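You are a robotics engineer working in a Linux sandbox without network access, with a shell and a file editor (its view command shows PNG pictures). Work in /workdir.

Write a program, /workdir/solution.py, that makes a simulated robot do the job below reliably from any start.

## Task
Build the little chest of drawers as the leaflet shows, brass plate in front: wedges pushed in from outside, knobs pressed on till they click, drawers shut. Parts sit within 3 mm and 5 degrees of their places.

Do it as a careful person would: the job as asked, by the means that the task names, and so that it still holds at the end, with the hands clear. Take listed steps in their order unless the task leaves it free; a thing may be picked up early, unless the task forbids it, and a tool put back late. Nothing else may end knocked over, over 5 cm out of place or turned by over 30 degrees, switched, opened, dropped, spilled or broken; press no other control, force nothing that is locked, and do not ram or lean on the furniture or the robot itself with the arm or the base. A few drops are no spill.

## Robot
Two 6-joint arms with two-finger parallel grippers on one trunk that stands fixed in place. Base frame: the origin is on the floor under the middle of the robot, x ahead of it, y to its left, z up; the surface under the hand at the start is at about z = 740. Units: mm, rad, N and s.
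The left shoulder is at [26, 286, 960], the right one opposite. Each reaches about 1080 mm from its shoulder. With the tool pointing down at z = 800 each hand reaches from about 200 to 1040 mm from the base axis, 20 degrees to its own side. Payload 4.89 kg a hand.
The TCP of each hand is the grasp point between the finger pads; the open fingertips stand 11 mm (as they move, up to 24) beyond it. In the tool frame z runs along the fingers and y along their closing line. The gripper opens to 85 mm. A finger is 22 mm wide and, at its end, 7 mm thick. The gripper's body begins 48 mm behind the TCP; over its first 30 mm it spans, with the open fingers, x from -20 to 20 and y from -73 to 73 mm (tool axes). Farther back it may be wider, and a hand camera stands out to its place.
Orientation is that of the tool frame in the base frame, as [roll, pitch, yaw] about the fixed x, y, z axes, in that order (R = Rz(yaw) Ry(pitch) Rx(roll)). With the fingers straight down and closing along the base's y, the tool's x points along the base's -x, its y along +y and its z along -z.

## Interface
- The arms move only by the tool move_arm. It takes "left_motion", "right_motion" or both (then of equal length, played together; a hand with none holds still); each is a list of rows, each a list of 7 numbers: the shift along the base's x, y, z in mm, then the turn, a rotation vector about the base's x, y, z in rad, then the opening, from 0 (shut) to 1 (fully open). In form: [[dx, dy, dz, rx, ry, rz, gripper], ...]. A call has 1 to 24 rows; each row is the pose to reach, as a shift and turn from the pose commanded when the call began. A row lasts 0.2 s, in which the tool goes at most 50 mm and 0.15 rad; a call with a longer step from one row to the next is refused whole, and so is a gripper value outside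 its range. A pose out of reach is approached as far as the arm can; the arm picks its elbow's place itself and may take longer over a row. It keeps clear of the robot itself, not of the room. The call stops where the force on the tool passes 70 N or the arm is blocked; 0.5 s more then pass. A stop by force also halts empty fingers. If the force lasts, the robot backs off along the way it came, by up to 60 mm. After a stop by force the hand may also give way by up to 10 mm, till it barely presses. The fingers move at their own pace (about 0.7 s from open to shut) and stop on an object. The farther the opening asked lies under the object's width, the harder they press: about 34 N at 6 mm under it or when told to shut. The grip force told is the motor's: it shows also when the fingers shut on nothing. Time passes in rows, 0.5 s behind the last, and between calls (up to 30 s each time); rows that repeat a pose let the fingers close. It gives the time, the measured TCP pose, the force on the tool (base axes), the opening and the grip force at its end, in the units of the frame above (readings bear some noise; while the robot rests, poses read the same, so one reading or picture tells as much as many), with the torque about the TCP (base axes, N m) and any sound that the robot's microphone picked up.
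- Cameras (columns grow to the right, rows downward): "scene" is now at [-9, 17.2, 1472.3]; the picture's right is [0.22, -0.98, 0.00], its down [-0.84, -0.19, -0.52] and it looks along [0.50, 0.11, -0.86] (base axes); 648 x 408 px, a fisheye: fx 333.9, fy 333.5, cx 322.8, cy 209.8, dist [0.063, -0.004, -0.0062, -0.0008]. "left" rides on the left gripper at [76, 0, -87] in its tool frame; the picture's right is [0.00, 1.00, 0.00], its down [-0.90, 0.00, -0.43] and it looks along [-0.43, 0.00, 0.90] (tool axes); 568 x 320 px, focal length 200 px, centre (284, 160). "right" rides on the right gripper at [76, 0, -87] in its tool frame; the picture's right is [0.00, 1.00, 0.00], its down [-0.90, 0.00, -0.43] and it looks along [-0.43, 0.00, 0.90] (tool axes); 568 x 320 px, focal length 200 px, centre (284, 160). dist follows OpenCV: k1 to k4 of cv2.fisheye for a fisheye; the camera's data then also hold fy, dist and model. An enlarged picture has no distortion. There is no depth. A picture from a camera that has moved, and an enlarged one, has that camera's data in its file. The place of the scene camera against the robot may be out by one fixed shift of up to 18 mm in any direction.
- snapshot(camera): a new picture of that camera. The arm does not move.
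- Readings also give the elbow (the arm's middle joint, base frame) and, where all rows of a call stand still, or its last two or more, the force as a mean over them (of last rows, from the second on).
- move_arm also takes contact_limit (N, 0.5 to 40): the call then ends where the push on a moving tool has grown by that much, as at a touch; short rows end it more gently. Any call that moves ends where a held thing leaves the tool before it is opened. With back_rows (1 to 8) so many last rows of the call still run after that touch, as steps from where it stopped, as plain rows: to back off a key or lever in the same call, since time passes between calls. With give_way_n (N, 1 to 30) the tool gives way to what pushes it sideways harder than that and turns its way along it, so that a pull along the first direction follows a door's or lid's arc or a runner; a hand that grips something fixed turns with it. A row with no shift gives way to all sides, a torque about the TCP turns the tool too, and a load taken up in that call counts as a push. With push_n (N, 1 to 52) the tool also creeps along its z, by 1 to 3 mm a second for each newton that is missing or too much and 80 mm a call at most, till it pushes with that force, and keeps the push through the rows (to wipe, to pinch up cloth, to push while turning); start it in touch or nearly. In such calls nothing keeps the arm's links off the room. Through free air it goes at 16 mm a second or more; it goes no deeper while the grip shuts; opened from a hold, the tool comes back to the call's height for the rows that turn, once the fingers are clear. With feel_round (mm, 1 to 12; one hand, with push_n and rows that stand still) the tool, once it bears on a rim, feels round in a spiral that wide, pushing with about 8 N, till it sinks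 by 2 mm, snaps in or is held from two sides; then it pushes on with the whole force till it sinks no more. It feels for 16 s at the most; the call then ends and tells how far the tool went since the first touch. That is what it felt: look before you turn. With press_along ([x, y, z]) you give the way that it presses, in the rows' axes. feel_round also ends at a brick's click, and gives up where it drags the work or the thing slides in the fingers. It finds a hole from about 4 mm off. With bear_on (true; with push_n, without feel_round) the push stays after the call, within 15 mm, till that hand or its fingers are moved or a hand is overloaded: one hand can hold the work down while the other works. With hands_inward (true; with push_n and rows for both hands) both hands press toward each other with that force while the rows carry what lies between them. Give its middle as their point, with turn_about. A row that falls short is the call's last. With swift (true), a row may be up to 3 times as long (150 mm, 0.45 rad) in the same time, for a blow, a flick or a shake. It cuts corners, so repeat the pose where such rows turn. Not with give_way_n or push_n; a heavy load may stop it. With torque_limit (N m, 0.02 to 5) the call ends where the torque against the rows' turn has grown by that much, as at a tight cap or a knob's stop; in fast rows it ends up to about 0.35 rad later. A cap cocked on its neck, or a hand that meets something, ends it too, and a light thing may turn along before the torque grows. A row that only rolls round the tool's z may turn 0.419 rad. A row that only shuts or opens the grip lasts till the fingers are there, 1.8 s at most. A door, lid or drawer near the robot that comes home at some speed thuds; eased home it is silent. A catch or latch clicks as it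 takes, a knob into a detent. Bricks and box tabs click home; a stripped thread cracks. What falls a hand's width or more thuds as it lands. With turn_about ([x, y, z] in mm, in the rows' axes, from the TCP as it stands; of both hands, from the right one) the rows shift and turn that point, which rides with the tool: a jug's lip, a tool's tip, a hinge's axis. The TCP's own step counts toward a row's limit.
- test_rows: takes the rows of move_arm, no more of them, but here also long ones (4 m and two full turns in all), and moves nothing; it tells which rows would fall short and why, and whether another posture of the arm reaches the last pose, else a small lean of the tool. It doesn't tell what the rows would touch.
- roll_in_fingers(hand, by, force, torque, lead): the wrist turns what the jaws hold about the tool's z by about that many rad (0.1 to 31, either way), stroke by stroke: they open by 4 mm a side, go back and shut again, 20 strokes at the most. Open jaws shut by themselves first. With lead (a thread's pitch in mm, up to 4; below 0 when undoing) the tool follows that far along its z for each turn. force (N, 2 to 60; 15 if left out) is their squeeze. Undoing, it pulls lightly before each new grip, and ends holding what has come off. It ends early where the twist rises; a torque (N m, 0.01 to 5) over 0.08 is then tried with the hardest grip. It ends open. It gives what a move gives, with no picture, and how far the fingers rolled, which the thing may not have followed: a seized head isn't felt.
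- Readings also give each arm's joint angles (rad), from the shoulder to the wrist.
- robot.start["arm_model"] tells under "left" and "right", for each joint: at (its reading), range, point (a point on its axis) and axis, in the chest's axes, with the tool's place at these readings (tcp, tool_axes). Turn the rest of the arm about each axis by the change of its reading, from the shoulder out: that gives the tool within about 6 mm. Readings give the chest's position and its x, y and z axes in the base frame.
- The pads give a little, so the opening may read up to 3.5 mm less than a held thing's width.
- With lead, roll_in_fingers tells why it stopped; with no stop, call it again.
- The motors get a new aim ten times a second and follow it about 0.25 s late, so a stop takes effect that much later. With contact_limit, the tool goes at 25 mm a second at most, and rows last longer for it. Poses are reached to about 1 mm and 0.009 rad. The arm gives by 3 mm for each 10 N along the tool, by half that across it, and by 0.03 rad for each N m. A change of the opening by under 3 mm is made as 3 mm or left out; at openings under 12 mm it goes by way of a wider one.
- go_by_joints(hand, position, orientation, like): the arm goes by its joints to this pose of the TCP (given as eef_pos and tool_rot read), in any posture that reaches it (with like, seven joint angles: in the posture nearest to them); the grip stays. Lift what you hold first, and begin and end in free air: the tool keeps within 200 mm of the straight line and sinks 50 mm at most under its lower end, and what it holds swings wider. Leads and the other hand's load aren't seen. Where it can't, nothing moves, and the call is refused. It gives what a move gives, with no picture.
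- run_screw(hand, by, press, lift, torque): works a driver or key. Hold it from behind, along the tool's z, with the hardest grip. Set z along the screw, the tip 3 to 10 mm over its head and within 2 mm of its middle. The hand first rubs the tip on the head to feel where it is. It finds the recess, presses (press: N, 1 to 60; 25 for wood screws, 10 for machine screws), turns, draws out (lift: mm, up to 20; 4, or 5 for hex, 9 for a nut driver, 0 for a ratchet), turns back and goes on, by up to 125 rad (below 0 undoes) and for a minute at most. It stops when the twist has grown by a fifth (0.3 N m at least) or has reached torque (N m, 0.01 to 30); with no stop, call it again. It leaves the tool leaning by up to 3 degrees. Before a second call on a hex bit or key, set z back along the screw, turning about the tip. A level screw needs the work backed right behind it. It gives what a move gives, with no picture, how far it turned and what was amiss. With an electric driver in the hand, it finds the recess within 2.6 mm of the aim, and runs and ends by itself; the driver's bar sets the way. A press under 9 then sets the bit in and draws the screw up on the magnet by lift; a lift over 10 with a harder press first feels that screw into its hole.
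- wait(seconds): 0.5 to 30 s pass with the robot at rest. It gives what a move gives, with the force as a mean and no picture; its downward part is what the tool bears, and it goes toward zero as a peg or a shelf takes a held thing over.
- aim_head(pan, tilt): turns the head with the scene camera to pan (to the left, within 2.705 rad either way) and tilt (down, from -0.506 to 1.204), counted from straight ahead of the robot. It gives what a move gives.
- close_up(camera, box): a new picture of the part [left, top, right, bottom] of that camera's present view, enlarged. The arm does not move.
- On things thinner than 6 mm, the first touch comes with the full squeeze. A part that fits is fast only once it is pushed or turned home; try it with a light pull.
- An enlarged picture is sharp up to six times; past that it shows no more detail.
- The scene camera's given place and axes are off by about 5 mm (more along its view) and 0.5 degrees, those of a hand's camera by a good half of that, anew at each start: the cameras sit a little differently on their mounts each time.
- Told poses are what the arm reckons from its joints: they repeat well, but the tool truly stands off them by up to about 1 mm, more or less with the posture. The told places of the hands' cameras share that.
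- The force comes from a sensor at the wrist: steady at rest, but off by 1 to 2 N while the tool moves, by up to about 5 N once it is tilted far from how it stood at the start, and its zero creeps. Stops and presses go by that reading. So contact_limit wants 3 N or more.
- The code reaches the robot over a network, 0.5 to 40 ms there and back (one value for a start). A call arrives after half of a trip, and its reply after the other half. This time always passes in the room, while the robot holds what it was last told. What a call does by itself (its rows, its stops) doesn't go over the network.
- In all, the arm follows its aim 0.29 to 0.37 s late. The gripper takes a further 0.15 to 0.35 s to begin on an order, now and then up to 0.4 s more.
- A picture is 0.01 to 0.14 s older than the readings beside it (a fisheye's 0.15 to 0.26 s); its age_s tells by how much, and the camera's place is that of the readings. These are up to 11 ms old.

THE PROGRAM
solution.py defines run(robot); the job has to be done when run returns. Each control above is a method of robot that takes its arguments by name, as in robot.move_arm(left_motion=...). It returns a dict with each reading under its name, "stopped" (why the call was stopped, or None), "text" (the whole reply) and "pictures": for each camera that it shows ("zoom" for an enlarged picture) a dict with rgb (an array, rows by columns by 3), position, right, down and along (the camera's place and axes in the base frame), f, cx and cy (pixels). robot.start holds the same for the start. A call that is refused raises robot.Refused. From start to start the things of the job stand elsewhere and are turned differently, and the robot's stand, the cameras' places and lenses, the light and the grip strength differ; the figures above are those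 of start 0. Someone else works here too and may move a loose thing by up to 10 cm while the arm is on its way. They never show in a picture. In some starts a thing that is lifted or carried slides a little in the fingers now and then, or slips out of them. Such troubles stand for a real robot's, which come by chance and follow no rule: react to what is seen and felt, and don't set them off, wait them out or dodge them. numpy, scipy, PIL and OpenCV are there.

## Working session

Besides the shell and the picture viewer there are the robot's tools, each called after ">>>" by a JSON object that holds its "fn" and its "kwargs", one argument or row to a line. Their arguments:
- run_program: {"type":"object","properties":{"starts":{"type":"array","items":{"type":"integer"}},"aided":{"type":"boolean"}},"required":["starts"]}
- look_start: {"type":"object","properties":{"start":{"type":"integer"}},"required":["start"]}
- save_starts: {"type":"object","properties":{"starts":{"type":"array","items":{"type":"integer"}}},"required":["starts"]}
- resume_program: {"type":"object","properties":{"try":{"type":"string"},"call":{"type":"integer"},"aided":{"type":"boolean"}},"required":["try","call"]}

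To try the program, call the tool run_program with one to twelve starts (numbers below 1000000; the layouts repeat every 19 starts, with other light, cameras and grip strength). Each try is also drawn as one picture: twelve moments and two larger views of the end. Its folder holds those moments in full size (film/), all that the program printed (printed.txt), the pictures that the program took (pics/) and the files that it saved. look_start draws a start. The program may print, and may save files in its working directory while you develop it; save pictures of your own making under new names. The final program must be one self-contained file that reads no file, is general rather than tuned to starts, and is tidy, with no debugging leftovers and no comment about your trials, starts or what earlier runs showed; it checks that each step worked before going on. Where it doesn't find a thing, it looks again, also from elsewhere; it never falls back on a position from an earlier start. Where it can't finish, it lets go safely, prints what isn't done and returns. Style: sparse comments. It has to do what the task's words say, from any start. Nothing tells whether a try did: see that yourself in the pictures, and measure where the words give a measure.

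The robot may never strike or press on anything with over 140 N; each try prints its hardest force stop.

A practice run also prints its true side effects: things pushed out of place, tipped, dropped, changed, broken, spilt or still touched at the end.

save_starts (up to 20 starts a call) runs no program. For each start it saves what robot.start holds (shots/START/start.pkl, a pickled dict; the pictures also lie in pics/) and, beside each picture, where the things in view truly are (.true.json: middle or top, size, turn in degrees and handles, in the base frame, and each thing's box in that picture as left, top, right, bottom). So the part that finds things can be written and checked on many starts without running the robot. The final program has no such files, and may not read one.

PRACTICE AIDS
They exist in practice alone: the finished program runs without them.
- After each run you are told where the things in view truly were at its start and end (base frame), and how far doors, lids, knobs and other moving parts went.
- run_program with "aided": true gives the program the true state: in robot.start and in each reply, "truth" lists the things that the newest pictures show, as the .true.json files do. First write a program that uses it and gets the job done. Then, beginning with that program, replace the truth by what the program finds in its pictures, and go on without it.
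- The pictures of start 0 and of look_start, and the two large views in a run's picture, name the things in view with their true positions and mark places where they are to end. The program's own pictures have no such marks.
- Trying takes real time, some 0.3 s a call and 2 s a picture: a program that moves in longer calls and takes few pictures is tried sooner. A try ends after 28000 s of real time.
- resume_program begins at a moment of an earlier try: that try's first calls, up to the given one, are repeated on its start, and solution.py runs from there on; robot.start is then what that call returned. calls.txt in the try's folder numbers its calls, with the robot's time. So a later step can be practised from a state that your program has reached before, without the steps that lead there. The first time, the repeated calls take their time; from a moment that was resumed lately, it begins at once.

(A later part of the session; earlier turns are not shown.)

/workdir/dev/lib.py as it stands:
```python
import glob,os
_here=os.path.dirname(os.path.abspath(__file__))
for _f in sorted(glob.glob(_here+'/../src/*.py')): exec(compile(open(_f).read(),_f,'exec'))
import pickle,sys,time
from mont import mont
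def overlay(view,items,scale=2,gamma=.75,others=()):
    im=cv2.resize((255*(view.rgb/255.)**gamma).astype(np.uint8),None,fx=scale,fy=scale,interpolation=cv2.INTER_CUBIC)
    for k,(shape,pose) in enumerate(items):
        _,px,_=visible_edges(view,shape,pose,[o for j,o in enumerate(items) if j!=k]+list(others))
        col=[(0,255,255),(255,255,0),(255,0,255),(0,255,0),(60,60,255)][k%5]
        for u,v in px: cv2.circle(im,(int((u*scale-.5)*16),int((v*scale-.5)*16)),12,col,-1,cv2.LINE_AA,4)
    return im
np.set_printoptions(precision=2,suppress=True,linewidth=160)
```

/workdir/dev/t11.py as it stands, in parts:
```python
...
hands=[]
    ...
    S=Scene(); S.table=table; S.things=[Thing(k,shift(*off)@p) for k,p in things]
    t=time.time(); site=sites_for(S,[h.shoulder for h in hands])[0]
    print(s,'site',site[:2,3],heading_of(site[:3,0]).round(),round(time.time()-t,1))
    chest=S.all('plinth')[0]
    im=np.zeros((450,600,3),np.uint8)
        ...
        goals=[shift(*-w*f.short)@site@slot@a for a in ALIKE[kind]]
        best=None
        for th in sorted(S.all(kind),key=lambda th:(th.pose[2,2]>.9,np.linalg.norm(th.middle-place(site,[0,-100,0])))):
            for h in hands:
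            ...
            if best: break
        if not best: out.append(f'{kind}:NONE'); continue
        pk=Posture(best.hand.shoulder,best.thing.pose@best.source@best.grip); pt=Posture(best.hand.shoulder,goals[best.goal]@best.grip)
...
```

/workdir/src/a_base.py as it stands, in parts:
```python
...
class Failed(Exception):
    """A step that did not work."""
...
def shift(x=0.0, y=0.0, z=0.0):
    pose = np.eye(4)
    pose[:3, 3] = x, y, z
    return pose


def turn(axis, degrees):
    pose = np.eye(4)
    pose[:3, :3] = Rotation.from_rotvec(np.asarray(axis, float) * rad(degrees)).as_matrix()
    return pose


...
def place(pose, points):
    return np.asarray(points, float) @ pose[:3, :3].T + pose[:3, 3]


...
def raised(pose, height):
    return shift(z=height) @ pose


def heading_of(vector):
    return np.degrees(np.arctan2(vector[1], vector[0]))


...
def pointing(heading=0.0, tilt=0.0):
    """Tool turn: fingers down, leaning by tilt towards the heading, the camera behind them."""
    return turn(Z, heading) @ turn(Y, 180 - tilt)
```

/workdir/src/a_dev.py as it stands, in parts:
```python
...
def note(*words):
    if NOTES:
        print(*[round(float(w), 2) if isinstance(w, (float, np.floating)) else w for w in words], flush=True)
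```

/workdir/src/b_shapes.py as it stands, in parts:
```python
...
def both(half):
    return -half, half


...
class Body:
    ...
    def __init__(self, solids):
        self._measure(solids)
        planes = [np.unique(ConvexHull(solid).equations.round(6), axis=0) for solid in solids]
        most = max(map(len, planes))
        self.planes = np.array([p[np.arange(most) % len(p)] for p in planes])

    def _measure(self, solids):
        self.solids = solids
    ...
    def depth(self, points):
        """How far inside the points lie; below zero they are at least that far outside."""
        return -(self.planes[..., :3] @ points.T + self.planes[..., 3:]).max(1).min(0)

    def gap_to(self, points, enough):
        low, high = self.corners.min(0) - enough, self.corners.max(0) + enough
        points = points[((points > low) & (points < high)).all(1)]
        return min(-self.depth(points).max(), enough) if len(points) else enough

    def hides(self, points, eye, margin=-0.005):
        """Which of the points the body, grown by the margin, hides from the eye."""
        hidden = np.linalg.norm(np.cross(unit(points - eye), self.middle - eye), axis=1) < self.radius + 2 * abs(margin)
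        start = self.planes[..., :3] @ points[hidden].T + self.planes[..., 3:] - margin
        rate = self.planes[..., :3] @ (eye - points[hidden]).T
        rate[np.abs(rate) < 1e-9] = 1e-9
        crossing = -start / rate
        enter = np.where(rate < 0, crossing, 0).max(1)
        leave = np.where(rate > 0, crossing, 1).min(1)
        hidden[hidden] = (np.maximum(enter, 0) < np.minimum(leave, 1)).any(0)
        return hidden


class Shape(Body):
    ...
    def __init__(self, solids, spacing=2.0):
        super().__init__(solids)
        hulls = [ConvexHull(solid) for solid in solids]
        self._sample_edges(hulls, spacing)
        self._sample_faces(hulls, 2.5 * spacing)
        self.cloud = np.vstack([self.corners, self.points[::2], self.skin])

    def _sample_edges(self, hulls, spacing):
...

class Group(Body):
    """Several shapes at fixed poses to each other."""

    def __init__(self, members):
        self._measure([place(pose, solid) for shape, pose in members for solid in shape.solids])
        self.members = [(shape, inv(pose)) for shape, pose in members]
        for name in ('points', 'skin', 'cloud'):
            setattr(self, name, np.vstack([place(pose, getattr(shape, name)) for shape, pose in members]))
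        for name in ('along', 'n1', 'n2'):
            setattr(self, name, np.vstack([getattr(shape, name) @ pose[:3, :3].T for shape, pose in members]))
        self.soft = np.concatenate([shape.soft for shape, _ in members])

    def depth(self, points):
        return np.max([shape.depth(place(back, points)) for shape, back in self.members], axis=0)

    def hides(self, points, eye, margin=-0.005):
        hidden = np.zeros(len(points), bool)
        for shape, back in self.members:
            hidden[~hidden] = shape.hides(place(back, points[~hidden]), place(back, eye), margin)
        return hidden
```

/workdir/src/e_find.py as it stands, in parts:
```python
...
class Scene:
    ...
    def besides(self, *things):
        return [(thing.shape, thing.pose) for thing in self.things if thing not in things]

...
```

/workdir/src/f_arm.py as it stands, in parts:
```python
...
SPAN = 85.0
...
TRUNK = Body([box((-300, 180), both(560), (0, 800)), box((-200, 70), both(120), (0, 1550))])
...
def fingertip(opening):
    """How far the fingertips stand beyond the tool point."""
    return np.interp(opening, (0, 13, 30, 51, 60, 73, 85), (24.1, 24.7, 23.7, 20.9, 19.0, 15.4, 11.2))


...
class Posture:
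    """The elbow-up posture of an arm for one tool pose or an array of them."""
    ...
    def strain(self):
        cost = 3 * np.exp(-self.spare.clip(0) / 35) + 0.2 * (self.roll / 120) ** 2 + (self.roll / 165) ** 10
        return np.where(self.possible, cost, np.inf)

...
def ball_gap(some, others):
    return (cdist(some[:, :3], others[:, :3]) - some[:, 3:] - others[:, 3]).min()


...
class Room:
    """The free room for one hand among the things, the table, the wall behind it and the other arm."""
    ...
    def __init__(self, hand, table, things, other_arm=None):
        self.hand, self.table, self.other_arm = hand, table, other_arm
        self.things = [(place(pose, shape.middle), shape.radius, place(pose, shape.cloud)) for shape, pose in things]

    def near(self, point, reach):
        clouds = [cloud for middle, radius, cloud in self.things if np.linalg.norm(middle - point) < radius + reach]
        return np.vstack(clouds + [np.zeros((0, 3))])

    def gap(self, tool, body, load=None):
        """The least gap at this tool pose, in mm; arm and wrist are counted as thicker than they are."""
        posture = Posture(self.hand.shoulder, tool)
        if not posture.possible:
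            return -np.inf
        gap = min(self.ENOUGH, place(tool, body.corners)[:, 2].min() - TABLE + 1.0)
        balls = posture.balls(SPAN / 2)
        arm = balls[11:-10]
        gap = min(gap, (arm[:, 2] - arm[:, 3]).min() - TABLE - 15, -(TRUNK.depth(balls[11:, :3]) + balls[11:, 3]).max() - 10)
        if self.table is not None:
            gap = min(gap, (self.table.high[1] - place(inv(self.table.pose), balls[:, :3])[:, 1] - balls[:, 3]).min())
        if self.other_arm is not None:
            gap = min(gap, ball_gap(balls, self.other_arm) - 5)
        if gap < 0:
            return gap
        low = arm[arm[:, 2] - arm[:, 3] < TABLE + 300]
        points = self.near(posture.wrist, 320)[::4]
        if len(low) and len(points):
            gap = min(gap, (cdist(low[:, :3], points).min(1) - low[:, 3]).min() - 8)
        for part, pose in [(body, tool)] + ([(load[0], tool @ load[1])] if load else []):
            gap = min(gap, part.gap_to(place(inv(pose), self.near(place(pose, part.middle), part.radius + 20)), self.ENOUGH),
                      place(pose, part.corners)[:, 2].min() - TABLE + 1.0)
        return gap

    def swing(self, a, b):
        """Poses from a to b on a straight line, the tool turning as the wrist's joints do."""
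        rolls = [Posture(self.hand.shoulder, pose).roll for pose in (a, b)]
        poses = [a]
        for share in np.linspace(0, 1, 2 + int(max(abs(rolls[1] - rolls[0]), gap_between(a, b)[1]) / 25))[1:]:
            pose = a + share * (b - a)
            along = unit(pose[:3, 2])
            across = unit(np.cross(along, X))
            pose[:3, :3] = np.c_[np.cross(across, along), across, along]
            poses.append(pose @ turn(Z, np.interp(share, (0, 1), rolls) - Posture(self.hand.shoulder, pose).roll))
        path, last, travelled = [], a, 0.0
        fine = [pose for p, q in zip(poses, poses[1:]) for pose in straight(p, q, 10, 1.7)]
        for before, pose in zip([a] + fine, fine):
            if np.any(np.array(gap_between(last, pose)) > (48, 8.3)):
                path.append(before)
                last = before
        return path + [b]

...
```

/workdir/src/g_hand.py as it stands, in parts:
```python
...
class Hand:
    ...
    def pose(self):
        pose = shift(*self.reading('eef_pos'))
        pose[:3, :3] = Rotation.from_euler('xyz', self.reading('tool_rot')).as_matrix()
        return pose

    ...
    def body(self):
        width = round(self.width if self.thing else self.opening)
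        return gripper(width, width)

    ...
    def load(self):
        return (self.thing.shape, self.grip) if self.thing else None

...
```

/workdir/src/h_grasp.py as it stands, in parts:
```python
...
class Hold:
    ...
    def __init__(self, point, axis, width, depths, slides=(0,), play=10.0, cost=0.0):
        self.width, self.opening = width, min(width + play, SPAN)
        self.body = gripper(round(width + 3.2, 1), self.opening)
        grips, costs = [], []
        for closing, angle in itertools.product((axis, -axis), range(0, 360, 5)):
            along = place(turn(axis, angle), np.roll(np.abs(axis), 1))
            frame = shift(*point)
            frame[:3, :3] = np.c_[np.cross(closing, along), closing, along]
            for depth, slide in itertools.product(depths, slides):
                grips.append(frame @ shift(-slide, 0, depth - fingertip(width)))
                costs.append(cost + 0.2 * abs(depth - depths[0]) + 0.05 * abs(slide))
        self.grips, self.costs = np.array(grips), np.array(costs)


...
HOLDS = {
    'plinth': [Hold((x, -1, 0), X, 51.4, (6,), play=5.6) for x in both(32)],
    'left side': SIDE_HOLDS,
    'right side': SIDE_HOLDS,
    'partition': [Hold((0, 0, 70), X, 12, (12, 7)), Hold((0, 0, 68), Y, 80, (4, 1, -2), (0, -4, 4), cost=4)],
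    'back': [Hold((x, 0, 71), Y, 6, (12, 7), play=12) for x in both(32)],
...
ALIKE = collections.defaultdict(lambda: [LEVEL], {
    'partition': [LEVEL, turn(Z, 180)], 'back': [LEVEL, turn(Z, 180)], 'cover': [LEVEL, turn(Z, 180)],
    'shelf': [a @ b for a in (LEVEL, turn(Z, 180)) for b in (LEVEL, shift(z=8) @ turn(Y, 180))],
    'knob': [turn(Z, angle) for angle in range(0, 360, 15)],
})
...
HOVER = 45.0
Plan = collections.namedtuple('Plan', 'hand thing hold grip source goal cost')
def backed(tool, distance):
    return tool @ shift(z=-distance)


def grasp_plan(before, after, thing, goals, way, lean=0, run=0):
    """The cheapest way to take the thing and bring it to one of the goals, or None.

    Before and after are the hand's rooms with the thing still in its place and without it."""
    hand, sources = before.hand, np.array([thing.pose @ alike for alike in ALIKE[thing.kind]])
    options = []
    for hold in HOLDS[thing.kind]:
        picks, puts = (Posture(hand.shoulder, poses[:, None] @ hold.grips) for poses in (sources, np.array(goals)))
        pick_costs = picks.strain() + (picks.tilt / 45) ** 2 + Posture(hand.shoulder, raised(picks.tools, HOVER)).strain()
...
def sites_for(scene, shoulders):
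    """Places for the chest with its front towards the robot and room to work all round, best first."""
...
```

```bash
cd /workdir; python3 - <<'E'
p='/workdir/src/h_grasp.py'; s=open(p).read()
a=s.index("def grasp_plan("); 
s=s[:a]+'''def grasp_plan(scene, hands, things, goals, way, lean=0, run=0, barred=()):
    """The cheapest way for one of the hands to take one of the things and bring it to one of the goals, or None.

    Things map to a cost of their own. Going in at a goal takes a run along the way."""
    kind, goals, options = next(iter(things)).kind, np.array(goals), []
    for hand, hold in itertools.product(hands, HOLDS[kind]):
        puts = Posture(hand.shoulder, goals[:, None] @ hold.grips)
        if way[2] < -0.5:
            off = puts.tilt / 25
        else:
            wish = pointing(heading_of(way), lean)[:3, :3]
            off = np.degrees(np.arccos(np.clip(((puts.tools[..., :3, :3] * wish).sum((-1, -2)) - 1) / 2, -1, 1))) / 12
        put_costs = puts.strain() + np.where(off < 3, off ** 2, np.inf)
        usable = np.flatnonzero(np.isfinite(put_costs.min(0)))
        for thing, bias in things.items():
            picks = Posture(hand.shoulder, (thing.pose @ np.array(ALIKE[kind]))[:, None] @ hold.grips[usable])
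            pick_costs = picks.strain() + (picks.tilt / 45) ** 2 + bias + 3 * barred.count((hand, thing))
            pick_costs[place(picks.tools[..., None, :, :], hold.tips)[..., 2].min(-1) < TABLE + 0.5] = np.inf
            totals = hold.costs[usable] + pick_costs.min(0) + put_costs[:, usable].min(0)
            options += [(totals[k], hand, thing, hold, usable[k], pick_costs[:, k], put_costs[:, usable[k]])
                        for k in np.flatnonzero(np.isfinite(totals))]

    @functools.lru_cache(None)
    def room(hand, without):
        return Room(hand, scene.table, scene.besides(without))

    @functools.lru_cache(None)
    def can_put(hand, thing, hold, i, goal):
        tool = goals[goal] @ hold.grips[i]
        return all(room(hand, thing).clears(pose, hold.body) for pose in (tool, shift(*-way * (run + 15)) @ tool, backed(tool, 30)))

    def can_pick(hand, thing, hold, i, alike):
        tool = thing.pose @ ALIKE[kind][alike] @ hold.grips[i]
        return all(room(hand, None).clears(pose, hold.body) for pose in (tool, backed(tool, 15), backed(tool, HOVER), raised(tool, 30)))

    def first(costs, fits):
        return next((k for k in np.argsort(costs)[:12] if np.isfinite(costs[k]) and fits(k)), None)

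    best = None
    for total, hand, thing, hold, i, pick_costs, put_costs in sorted(options, key=lambda option: option[0])[:3000]:
        if best and total > best.cost - 0.5:
            break
        goal = first(put_costs, functools.partial(can_put, hand, thing, hold, i))
        alike = None if goal is None else first(pick_costs, functools.partial(can_pick, hand, thing, hold, i))
        if alike is not None and (not best or hold.costs[i] + pick_costs[alike] + put_costs[goal] < best.cost):
            best = Plan(hand, thing, hold, hold.grips[i], ALIKE[kind][alike], goal, hold.costs[i] + pick_costs[alike] + put_costs[goal])
    return best


def distances(thing, spots, heading, *areas):
    """How far the thing is from rectangles (middle, half size) laid at each of the spots."""
    points = place(thing.pose, thing.shape.points[::1 + len(thing.shape.points) // 100])
    local = place(turn(Z, -heading), points[None] - spots[:, None])[..., :2]
    return [np.linalg.norm((np.abs(local - middle) - half).clip(0), axis=2).min(1) for middle, half in areas]


def best_site(scene, hands):
    """Where the chest stands with its front towards the robot and room to work, and the parts that are in the way there."""
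    chest = scene.all('plinth')[0]
    spots = box(np.arange(500, 800, 12), np.arange(-160, 340, 12), (TABLE + 18,))
    tools = [(0, shift(-90, 0, 115) @ pointing(0, 15)), (0, shift(64, 0, 180) @ pointing(90)),
             (1, shift(90, 0, 115) @ pointing(180, 15)), (1, shift(-32, -70, 30) @ pointing(90, 42)),
             (1, shift(-32, -90, 80) @ pointing(90, 10))]
    best = np.inf, None, []
    for heading in np.arange(min(heading_of(scene.table.pose[:3, 0]), -90) - 10, -64, 7.5):
        sites = np.array([shift(*spot) for spot in spots]) @ turn(Z, heading)
        cost = 0.002 * np.linalg.norm(spots - chest.pose[:3, 3], axis=1)
        cost += sum(Posture(hands[side].shoulder, sites @ tool).strain() for side, tool in tools)
        for corners, least in ((box(both(96), both(56), (0,)), 25), (box(both(60), (-140,), (0,)), -200)):
            margin = scene.table.margin(spots[:, None] + place(turn(Z, heading), corners)).min(1)
            cost += np.where(margin > least, 2 * np.exp(-margin.clip(-40) / 40), np.inf)
        hindrances = {}
        for thing in scene.things:
            if thing is not chest:
                beside, ahead = distances(thing, spots, heading, ((0, 0), (96, 56)), ((0, -120), (65, 65)))
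                weight, reach = {'leaflet': (5, 45), 'cover': (2, 20)}.get(thing.kind, (4, 25))
                hindrance = np.where(beside > 10, weight * np.exp(-beside / reach), np.inf)
                hindrance += {'cover': 0, 'drawer': 2, 'wedge': 0.5}.get(thing.kind, 6) * np.exp(-ahead / 15)
                if thing.kind in ('drawer', 'wedge', 'shelf', 'cover'):
                    hindrances[thing] = hindrance
                    hindrance = hindrance.clip(max=3)
                cost += hindrance
        i = cost.argmin()
        if cost[i] < best[0]:
            best = cost[i], sites[i], [thing for thing, hindrance in hindrances.items() if hindrance[i] > 3]
    note('site', best[0], [t.kind for t in best[2]])
    if best[1] is None:
        raise Failed('there is no room for the chest')
    return best[1:]
'''
s=s.replace("""        grips, costs = [], []
""","""        self.tips = box(both(11), both(width / 2), (fingertip(width),))
        grips, costs = [], []
""")
s=s.replace("place(picks.tools[..., None, :, :], hold.tips)[..., 2].min(-1) < TABLE + 0.5","(picks.tools[..., 2, :3] @ hold.tips.T).min(-1) + picks.tools[..., 2, 3] < TABLE + 0.5")
open(p,'w').write(s)

p='/workdir/src/f_arm.py'; s=open(p).read()
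a=s.index("    def gap(self, tool"); b=s.index("    def swing(")
s=s[:a]+'''    def body_gap(self, body, pose):
        points = place(inv(pose), self.near(place(pose, body.middle), body.radius + self.ENOUGH))
        return min(body.gap_to(points, self.ENOUGH), place(pose, body.corners)[:, 2].min() - TABLE + 1.1)

    def arm_gap(self, tool):
        """The arm's least gap, less a margin for what the balls leave out."""
        posture = Posture(self.hand.shoulder, tool)
        if not posture.possible:
            return -np.inf
        balls = posture.balls(SPAN / 2)
        wrist = balls[17:-10]
        gaps = [(wrist[:, 2] - wrist[:, 3]).min() - TABLE - 15, -(TRUNK.depth(balls[17:, :3]) + balls[17:, 3]).max() - 10]
        if self.table is not None:
            gaps.append((self.table.high[1] - place(inv(self.table.pose), balls[:, :3])[:, 1] - balls[:, 3]).min())
        if self.other_arm is not None:
            gaps.append(ball_gap(balls, self.other_arm) - 5)
        points = self.near(posture.wrist, 280)[::4]
        if len(points):
            gaps.append((cdist(wrist[:, :3], points).min(1) - wrist[:, 3]).min() - 8)
        return min(gaps)

    def gap(self, tool, body, load=None):
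        return min(self.body_gap(body, tool), self.arm_gap(tool), self.body_gap(load[0], tool @ load[1]) if load else np.inf)

    def clears(self, tool, body):
        return self.body_gap(body, tool) > 1.5 and self.arm_gap(tool) > 1.5

'''+s[b:]
open(p,'w').write(s)

p='/workdir/dev/t11.py'; s=open(p).read()
s=s.replace("site=sites_for(S,[h.shoulder for h in hands])[0]","site,clear=best_site(S,hands)").replace("round(time.time()-t,1))\n    chest","round(time.time()-t,1),[c.kind for c in clear])\n    chest")
a=s.index("        best=None\n"); b=s.index("        if not best: out")
s=s[:a]+"""        hs=[h for h in hands if kind!='wedge' or (h.name=='left')==(way[0]>0)]
        best=grasp_plan(S,hs,{th:-5*(kind=='knob' and th.pose[2,2]<.9) for th in S.all(kind)},goals,w,f.lean,f.run-f.short)
"""+s[b:]
s=s.replace("    out=[]\n","    out=[]\n    for c in clear: c.pose=shift(x=2000)@c.pose\n")
open(p,'w').write(s)
E
python3 dev/t11.py $(seq 0 18) | sed 's/ | /|/g'
```

```text
Still running in the background as job /tmp/bash_jobs.1000/4bc02d1abd6e (pid 2368).
```

View /workdir/pics/sites.png

```text
The path /workdir/pics/sites.png does not exist. Please provide a valid path.
```

```bash
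cd /workdir; pkill -f t11.py; sleep 1; cat /tmp/bash_jobs.1000/4bc02d1abd6e/stdout
```

```text
0 site [512.  20.] -94.0 3.2 ['wedge']
   plint:l c0.0 t0/0|left :l c0.0 t0/0|right:l c0.0 t0/0|parti:l c0.0 t0/0|back:l c0.1 t0/0|cover:r c0.1 t0/0|wedge:l c1.4 t10/10|wedge:NONE|shelf:r c0.5 t10/10|shelf:l c0.5 t10/10|drawe:l c0.2 t20/20|drawe:l c0.3 t20/20|drawe:l c0.3 t15/15|drawe:r c2.6 t5/5|knob:r c1.4 t45/45|knob:r c1.4 t45/45|knob:r c1.4 t45/45|knob:r c1.4 t45/45
1 site [680. 200.] -70.0 4.3 []
   plint:l c0.4 t0/0|left :l c0.7 t10/10|right:l c0.2 t5/5|parti:l c0.3 t5/5|back:l c1.1 t5/5|cover:l c0.2 t0/0|wedge:l c0.9 t10/10|wedge:r c2.2 t10/10|shelf:l c0.5 t10/10|shelf:r c0.5 t10/10|drawe:l c0.2 t20/20|drawe:l c0.2 t20/20|drawe:l c0.2 t20/20|drawe:l c0.2 t20/20|knob:r c1.4 t45/45|knob:r c1.4 t45/45|knob:r c1.4 t45/45|knob:r c1.4 t45/45
2 site [728. 236.] -85.0 4.3 []
   plinth:NONE|left :l c1.3 t15/15|right:l c0.2 t5/5|parti:l c0.5 t5/5|back:l c0.8 t10/10|cover:l c0.1 t0/0|wedge:l c0.9 t10/10|wedge:r c1.5 t15/15|shelf:NONE|shelf:NONE|drawer:NONE|drawer:NONE|drawer:NONE|drawer:NONE|knob:NONE|knob:NONE|knob:NONE|knob:NONE
3 site [668. 224.] -85.0 4.8 []
   plint:l c0.0 t0/0|left :l c0.6 t10/10|right:l c0.2 t5/5|parti:l c0.3 t5/5|back:l c3.0 t20/20|cover:l c0.1 t0/0|wedge:l c0.7 t10/10|wedge:NONE|shelf:l c0.5 t10/10|shelf:l c0.5 t10/10|drawe:l c0.2 t20/20|drawe:l c0.2 t20/20|drawe:l c0.2 t20/20|drawe:l c0.2 t20/20|knob:r c1.4 t45/45 4s|knob:r c1.4 t45/45 3s|knob:r c1.4 t45/45|knob:r c1.4 t45/45
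```

```bash
cd /workdir; python3 - <<'E'
p='/workdir/src/h_grasp.py'; s=open(p).read()
s=s.replace("[:3000]","[:600]")
s=s.replace("""        cost += sum(Posture(hands[side].shoulder, sites @ tool).strain() for side, tool in tools)
""","""        cost += sum(Posture(hands[side].shoulder, sites @ tool).strain() for side, tool in tools)
        cost += np.min([Posture(hand.shoulder, chest.pose @ grip).strain() + Posture(hand.shoulder, sites @ grip).strain()
                        for hand in hands for grip in upright], axis=0)
""").replace("""    best = np.inf, None, []
""","""    upright = [shift(x, 0, 30) @ pointing(heading) for x in both(32) for heading in both(90)]
    best = np.inf, None, []
""")
open(p,'w').write(s)
E
nproc; timeout 300 python3 -m cProfile -s tottime dev/t11.py 4 | head -24 | cut -c1-400
```

```text
2
4 site [680. -40.] -138.0 5.1 ['drawer']
   plint:r c0.3 t0/0 | left :l c0.3 t5/5 | right:l c0.1 t0/0 | parti:l c0.2 t0/0 | back:l c0.4 t5/5 | cover:l c0.1 t0/0 | wedge:l c7.2 t15/15 4s | wedge:NONE | shelf:l c0.5 t10/10 | shelf:r c0.6 t10/10 | drawe:l c0.2 t20/20 | drawe:l c0.2 t20/20 | drawe:l c0.2 t20/20 | drawer:NONE | knob:l c1.5 t45/45 24s | knob:r c1.3 t50/40 24s | knob:l c1.5 t45/45 19s | knob:NONE
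         5060214 function calls (5040713 primitive calls) in 102.241 seconds

   Ordered by: internal time

   ncalls  tottime  percall  cumtime  percall filename:lineno(function)
    14691   41.936    0.003   53.273    0.004 b_shapes.py:54(depth)
   148249   19.843    0.000   19.843    0.000 {method 'reduce' of 'numpy.ufunc' objects}
    45329   11.153    0.000   11.216    0.000 a_base.py:44(place)
    11616    8.515    0.001   68.938    0.006 b_shapes.py:58(gap_to)
    20252    2.102    0.000    2.312    0.000 shape_base.py:220(vstack)
      220    2.035    0.009    4.674    0.021 h_grasp.py:109(distances)
     2803    1.445    0.001    1.445    0.001 {built-in method scipy.spatial._distance_pybind.cdist_euclidean}
   148701    1.240    0.000    3.027    0.000 _linalg.py:2623(norm)
     3179    0.882    0.000    2.313    0.001 f_arm.py:34(__init__)
    14419    0.681    0.000    4.220    0.000 f_arm.py:90(near)
    21534    0.529    0.000    0.742    0.000 _index_tricks_impl.py:344(__getitem__)
     7512    0.511    0.000   75.503    0.010 h_grasp.py:86(can_put)
    16818    0.481    0.000    0.866    0.000 function_base.py:26(linspace)
     4373    0.408    0.000   92.448    0.021 h_grasp.py:96(<genexpr>)
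    63779    0.373    0.000    0.511    0.000 _twodim_base_impl.py:176(eye)
     7880    0.370    0.000    0.967    0.000 numeric.py:1556(cross)
    14560    0.362    0.000    0.494    0.000 a_base.py:37(inv)
```

```bash
cd /workdir; python3 - <<'E'
p='/workdir/src/b_shapes.py'; s=open(p).read()
s=s.replace("""        self.planes = np.array([p[np.arange(most) % len(p)] for p in planes])
""","""        self.planes = np.array([p[np.arange(most) % len(p)] for p in planes])
        self.pieces = [(own, solid.min(0)[:, None], solid.max(0)[:, None]) for own, solid in zip(planes, solids)]
""")
a=s.index("    def gap_to("); b=s.index("    def hides(")
s=s[:a]+'''    def gap_to(self, points, enough):
        """How near the points (one a column) come, told up to the gap that is enough."""
        for planes, low, high in self.pieces:
            near = points[:, ((points > low - enough) & (points < high + enough)).all(0)]
            if near.size:
                enough = min(enough, (planes[:, :3] @ near + planes[:, 3:]).max(0).min())
            if enough < 0:
                break
        return enough

'''+s[b:]
s=s.replace("""        self.cloud = np.vstack([self.corners, self.points[::2], self.skin])
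""","""        self.cloud = np.vstack([self.points[::2], self.skin])
""")
s=s.replace('''        self.soft = np.concatenate([shape.soft for shape, _ in members])

    def depth(self, points):
        return np.max([shape.depth(place(back, points)) for shape, back in self.members], axis=0)
''','''        self.soft = np.concatenate([shape.soft for shape, _ in members])
        self.cloud = self.cloud[np.unique(self.cloud // 3, axis=0, return_index=True)[1]]
''').replace("class Group(Body):","class Group(Body):")
open(p,'w').write(s)
p='/workdir/src/f_arm.py'; s=open(p).read()
s=s.replace("""        self.things = [(place(pose, shape.middle), shape.radius, place(pose, shape.cloud)) for shape, pose in things]
""","""        self.clouds = [place(pose, shape.cloud).T.astype(np.float32) for shape, pose in things]
        self.bounds = np.array([(*place(pose, shape.middle), shape.radius) for shape, pose in things]).reshape(-1, 4)
""")
a=s.index("    def near("); b=s.index("    def arm_gap(")
s=s[:a]+'''    def near(self, point, reach):
        close = np.linalg.norm(self.bounds[:, :3] - point, axis=1) < self.bounds[:, 3] + reach
        return np.hstack([self.clouds[i] for i in np.flatnonzero(close)] + [np.zeros((3, 0), np.float32)])

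    def body_gap(self, body, pose, enough=ENOUGH):
        back = inv(pose).astype(np.float32)
        points = back[:3, :3] @ self.near(place(pose, body.middle), body.radius + enough) + back[:3, 3:]
        return body.gap_to(points, min(enough, place(pose, body.corners)[:, 2].min() - TABLE + 1.1))

'''+s[b:]
s=s.replace("points = self.near(posture.wrist, 280)[::4]","points = self.near(posture.wrist, 200).T[::6]")
s=s.replace("self.body_gap(body, tool) > 1.5","self.body_gap(body, tool, 1.6) > 1.5")
open(p,'w').write(s)
p='/workdir/src/h_grasp.py'; s=open(p).read()
s=s.replace("[:600]","[:2000]").replace("""    def first(costs, fits):
        return next((k for k in np.argsort(costs)[:12] if""","""    def first(costs, most, fits):
        return next((k for k in np.argsort(costs)[:most] if""").replace("first(put_costs, f","first(put_costs, 2, f").replace("first(pick_costs, f","first(pick_costs, 12, f")
open(p,'w').write(s)
E
timeout 300 python3 -m cProfile -s tottime dev/t11.py 4 | head -16 | cut -c1-400
(timeout 1500 python3 dev/t11.py $(seq 0 18) > data/plans.txt 2>&1 &)
```

```text
4 site [680. -40.] -138.0 6.2 ['drawer']
   plint:r c0.3 t0/0 | left :l c0.3 t5/5 | right:l c0.1 t0/0 | parti:l c0.2 t0/0 | back:l c0.4 t5/5 | cover:l c0.1 t0/0 | wedge:l c7.2 t15/15 | wedge:NONE | shelf:l c0.5 t10/10 | shelf:r c0.6 t10/10 | drawe:l c0.2 t20/20 | drawe:l c0.2 t20/20 | drawe:l c0.2 t20/20 | drawer:NONE | knob:l c1.5 t50/40 | knob:r c1.3 t50/40 5s | knob:l c1.5 t45/45 | knob:NONE
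         4058070 function calls (4038569 primitive calls) in 25.301 seconds

   Ordered by: internal time

   ncalls  tottime  percall  cumtime  percall filename:lineno(function)
     8204    4.188    0.001    4.715    0.001 b_shapes.py:59(gap_to)
      220    2.502    0.011    5.659    0.026 h_grasp.py:109(distances)
   146381    2.357    0.000    2.357    0.000 {method 'reduce' of 'numpy.ufunc' objects}
    26937    1.655    0.000    1.676    0.000 a_base.py:44(place)
     3203    0.880    0.000    2.267    0.001 f_arm.py:34(__init__)
    36794    0.755    0.000    2.295    0.000 _linalg.py:2623(norm)
    11031    0.714    0.000    0.801    0.000 shape_base.py:295(hstack)
    21702    0.584    0.000    0.822    0.000 _index_tricks_impl.py:344(__getitem__)
     2505    0.572    0.000    0.572    0.000 {built-in method scipy.spatial._distance_pybind.cdist_euclidean}
```

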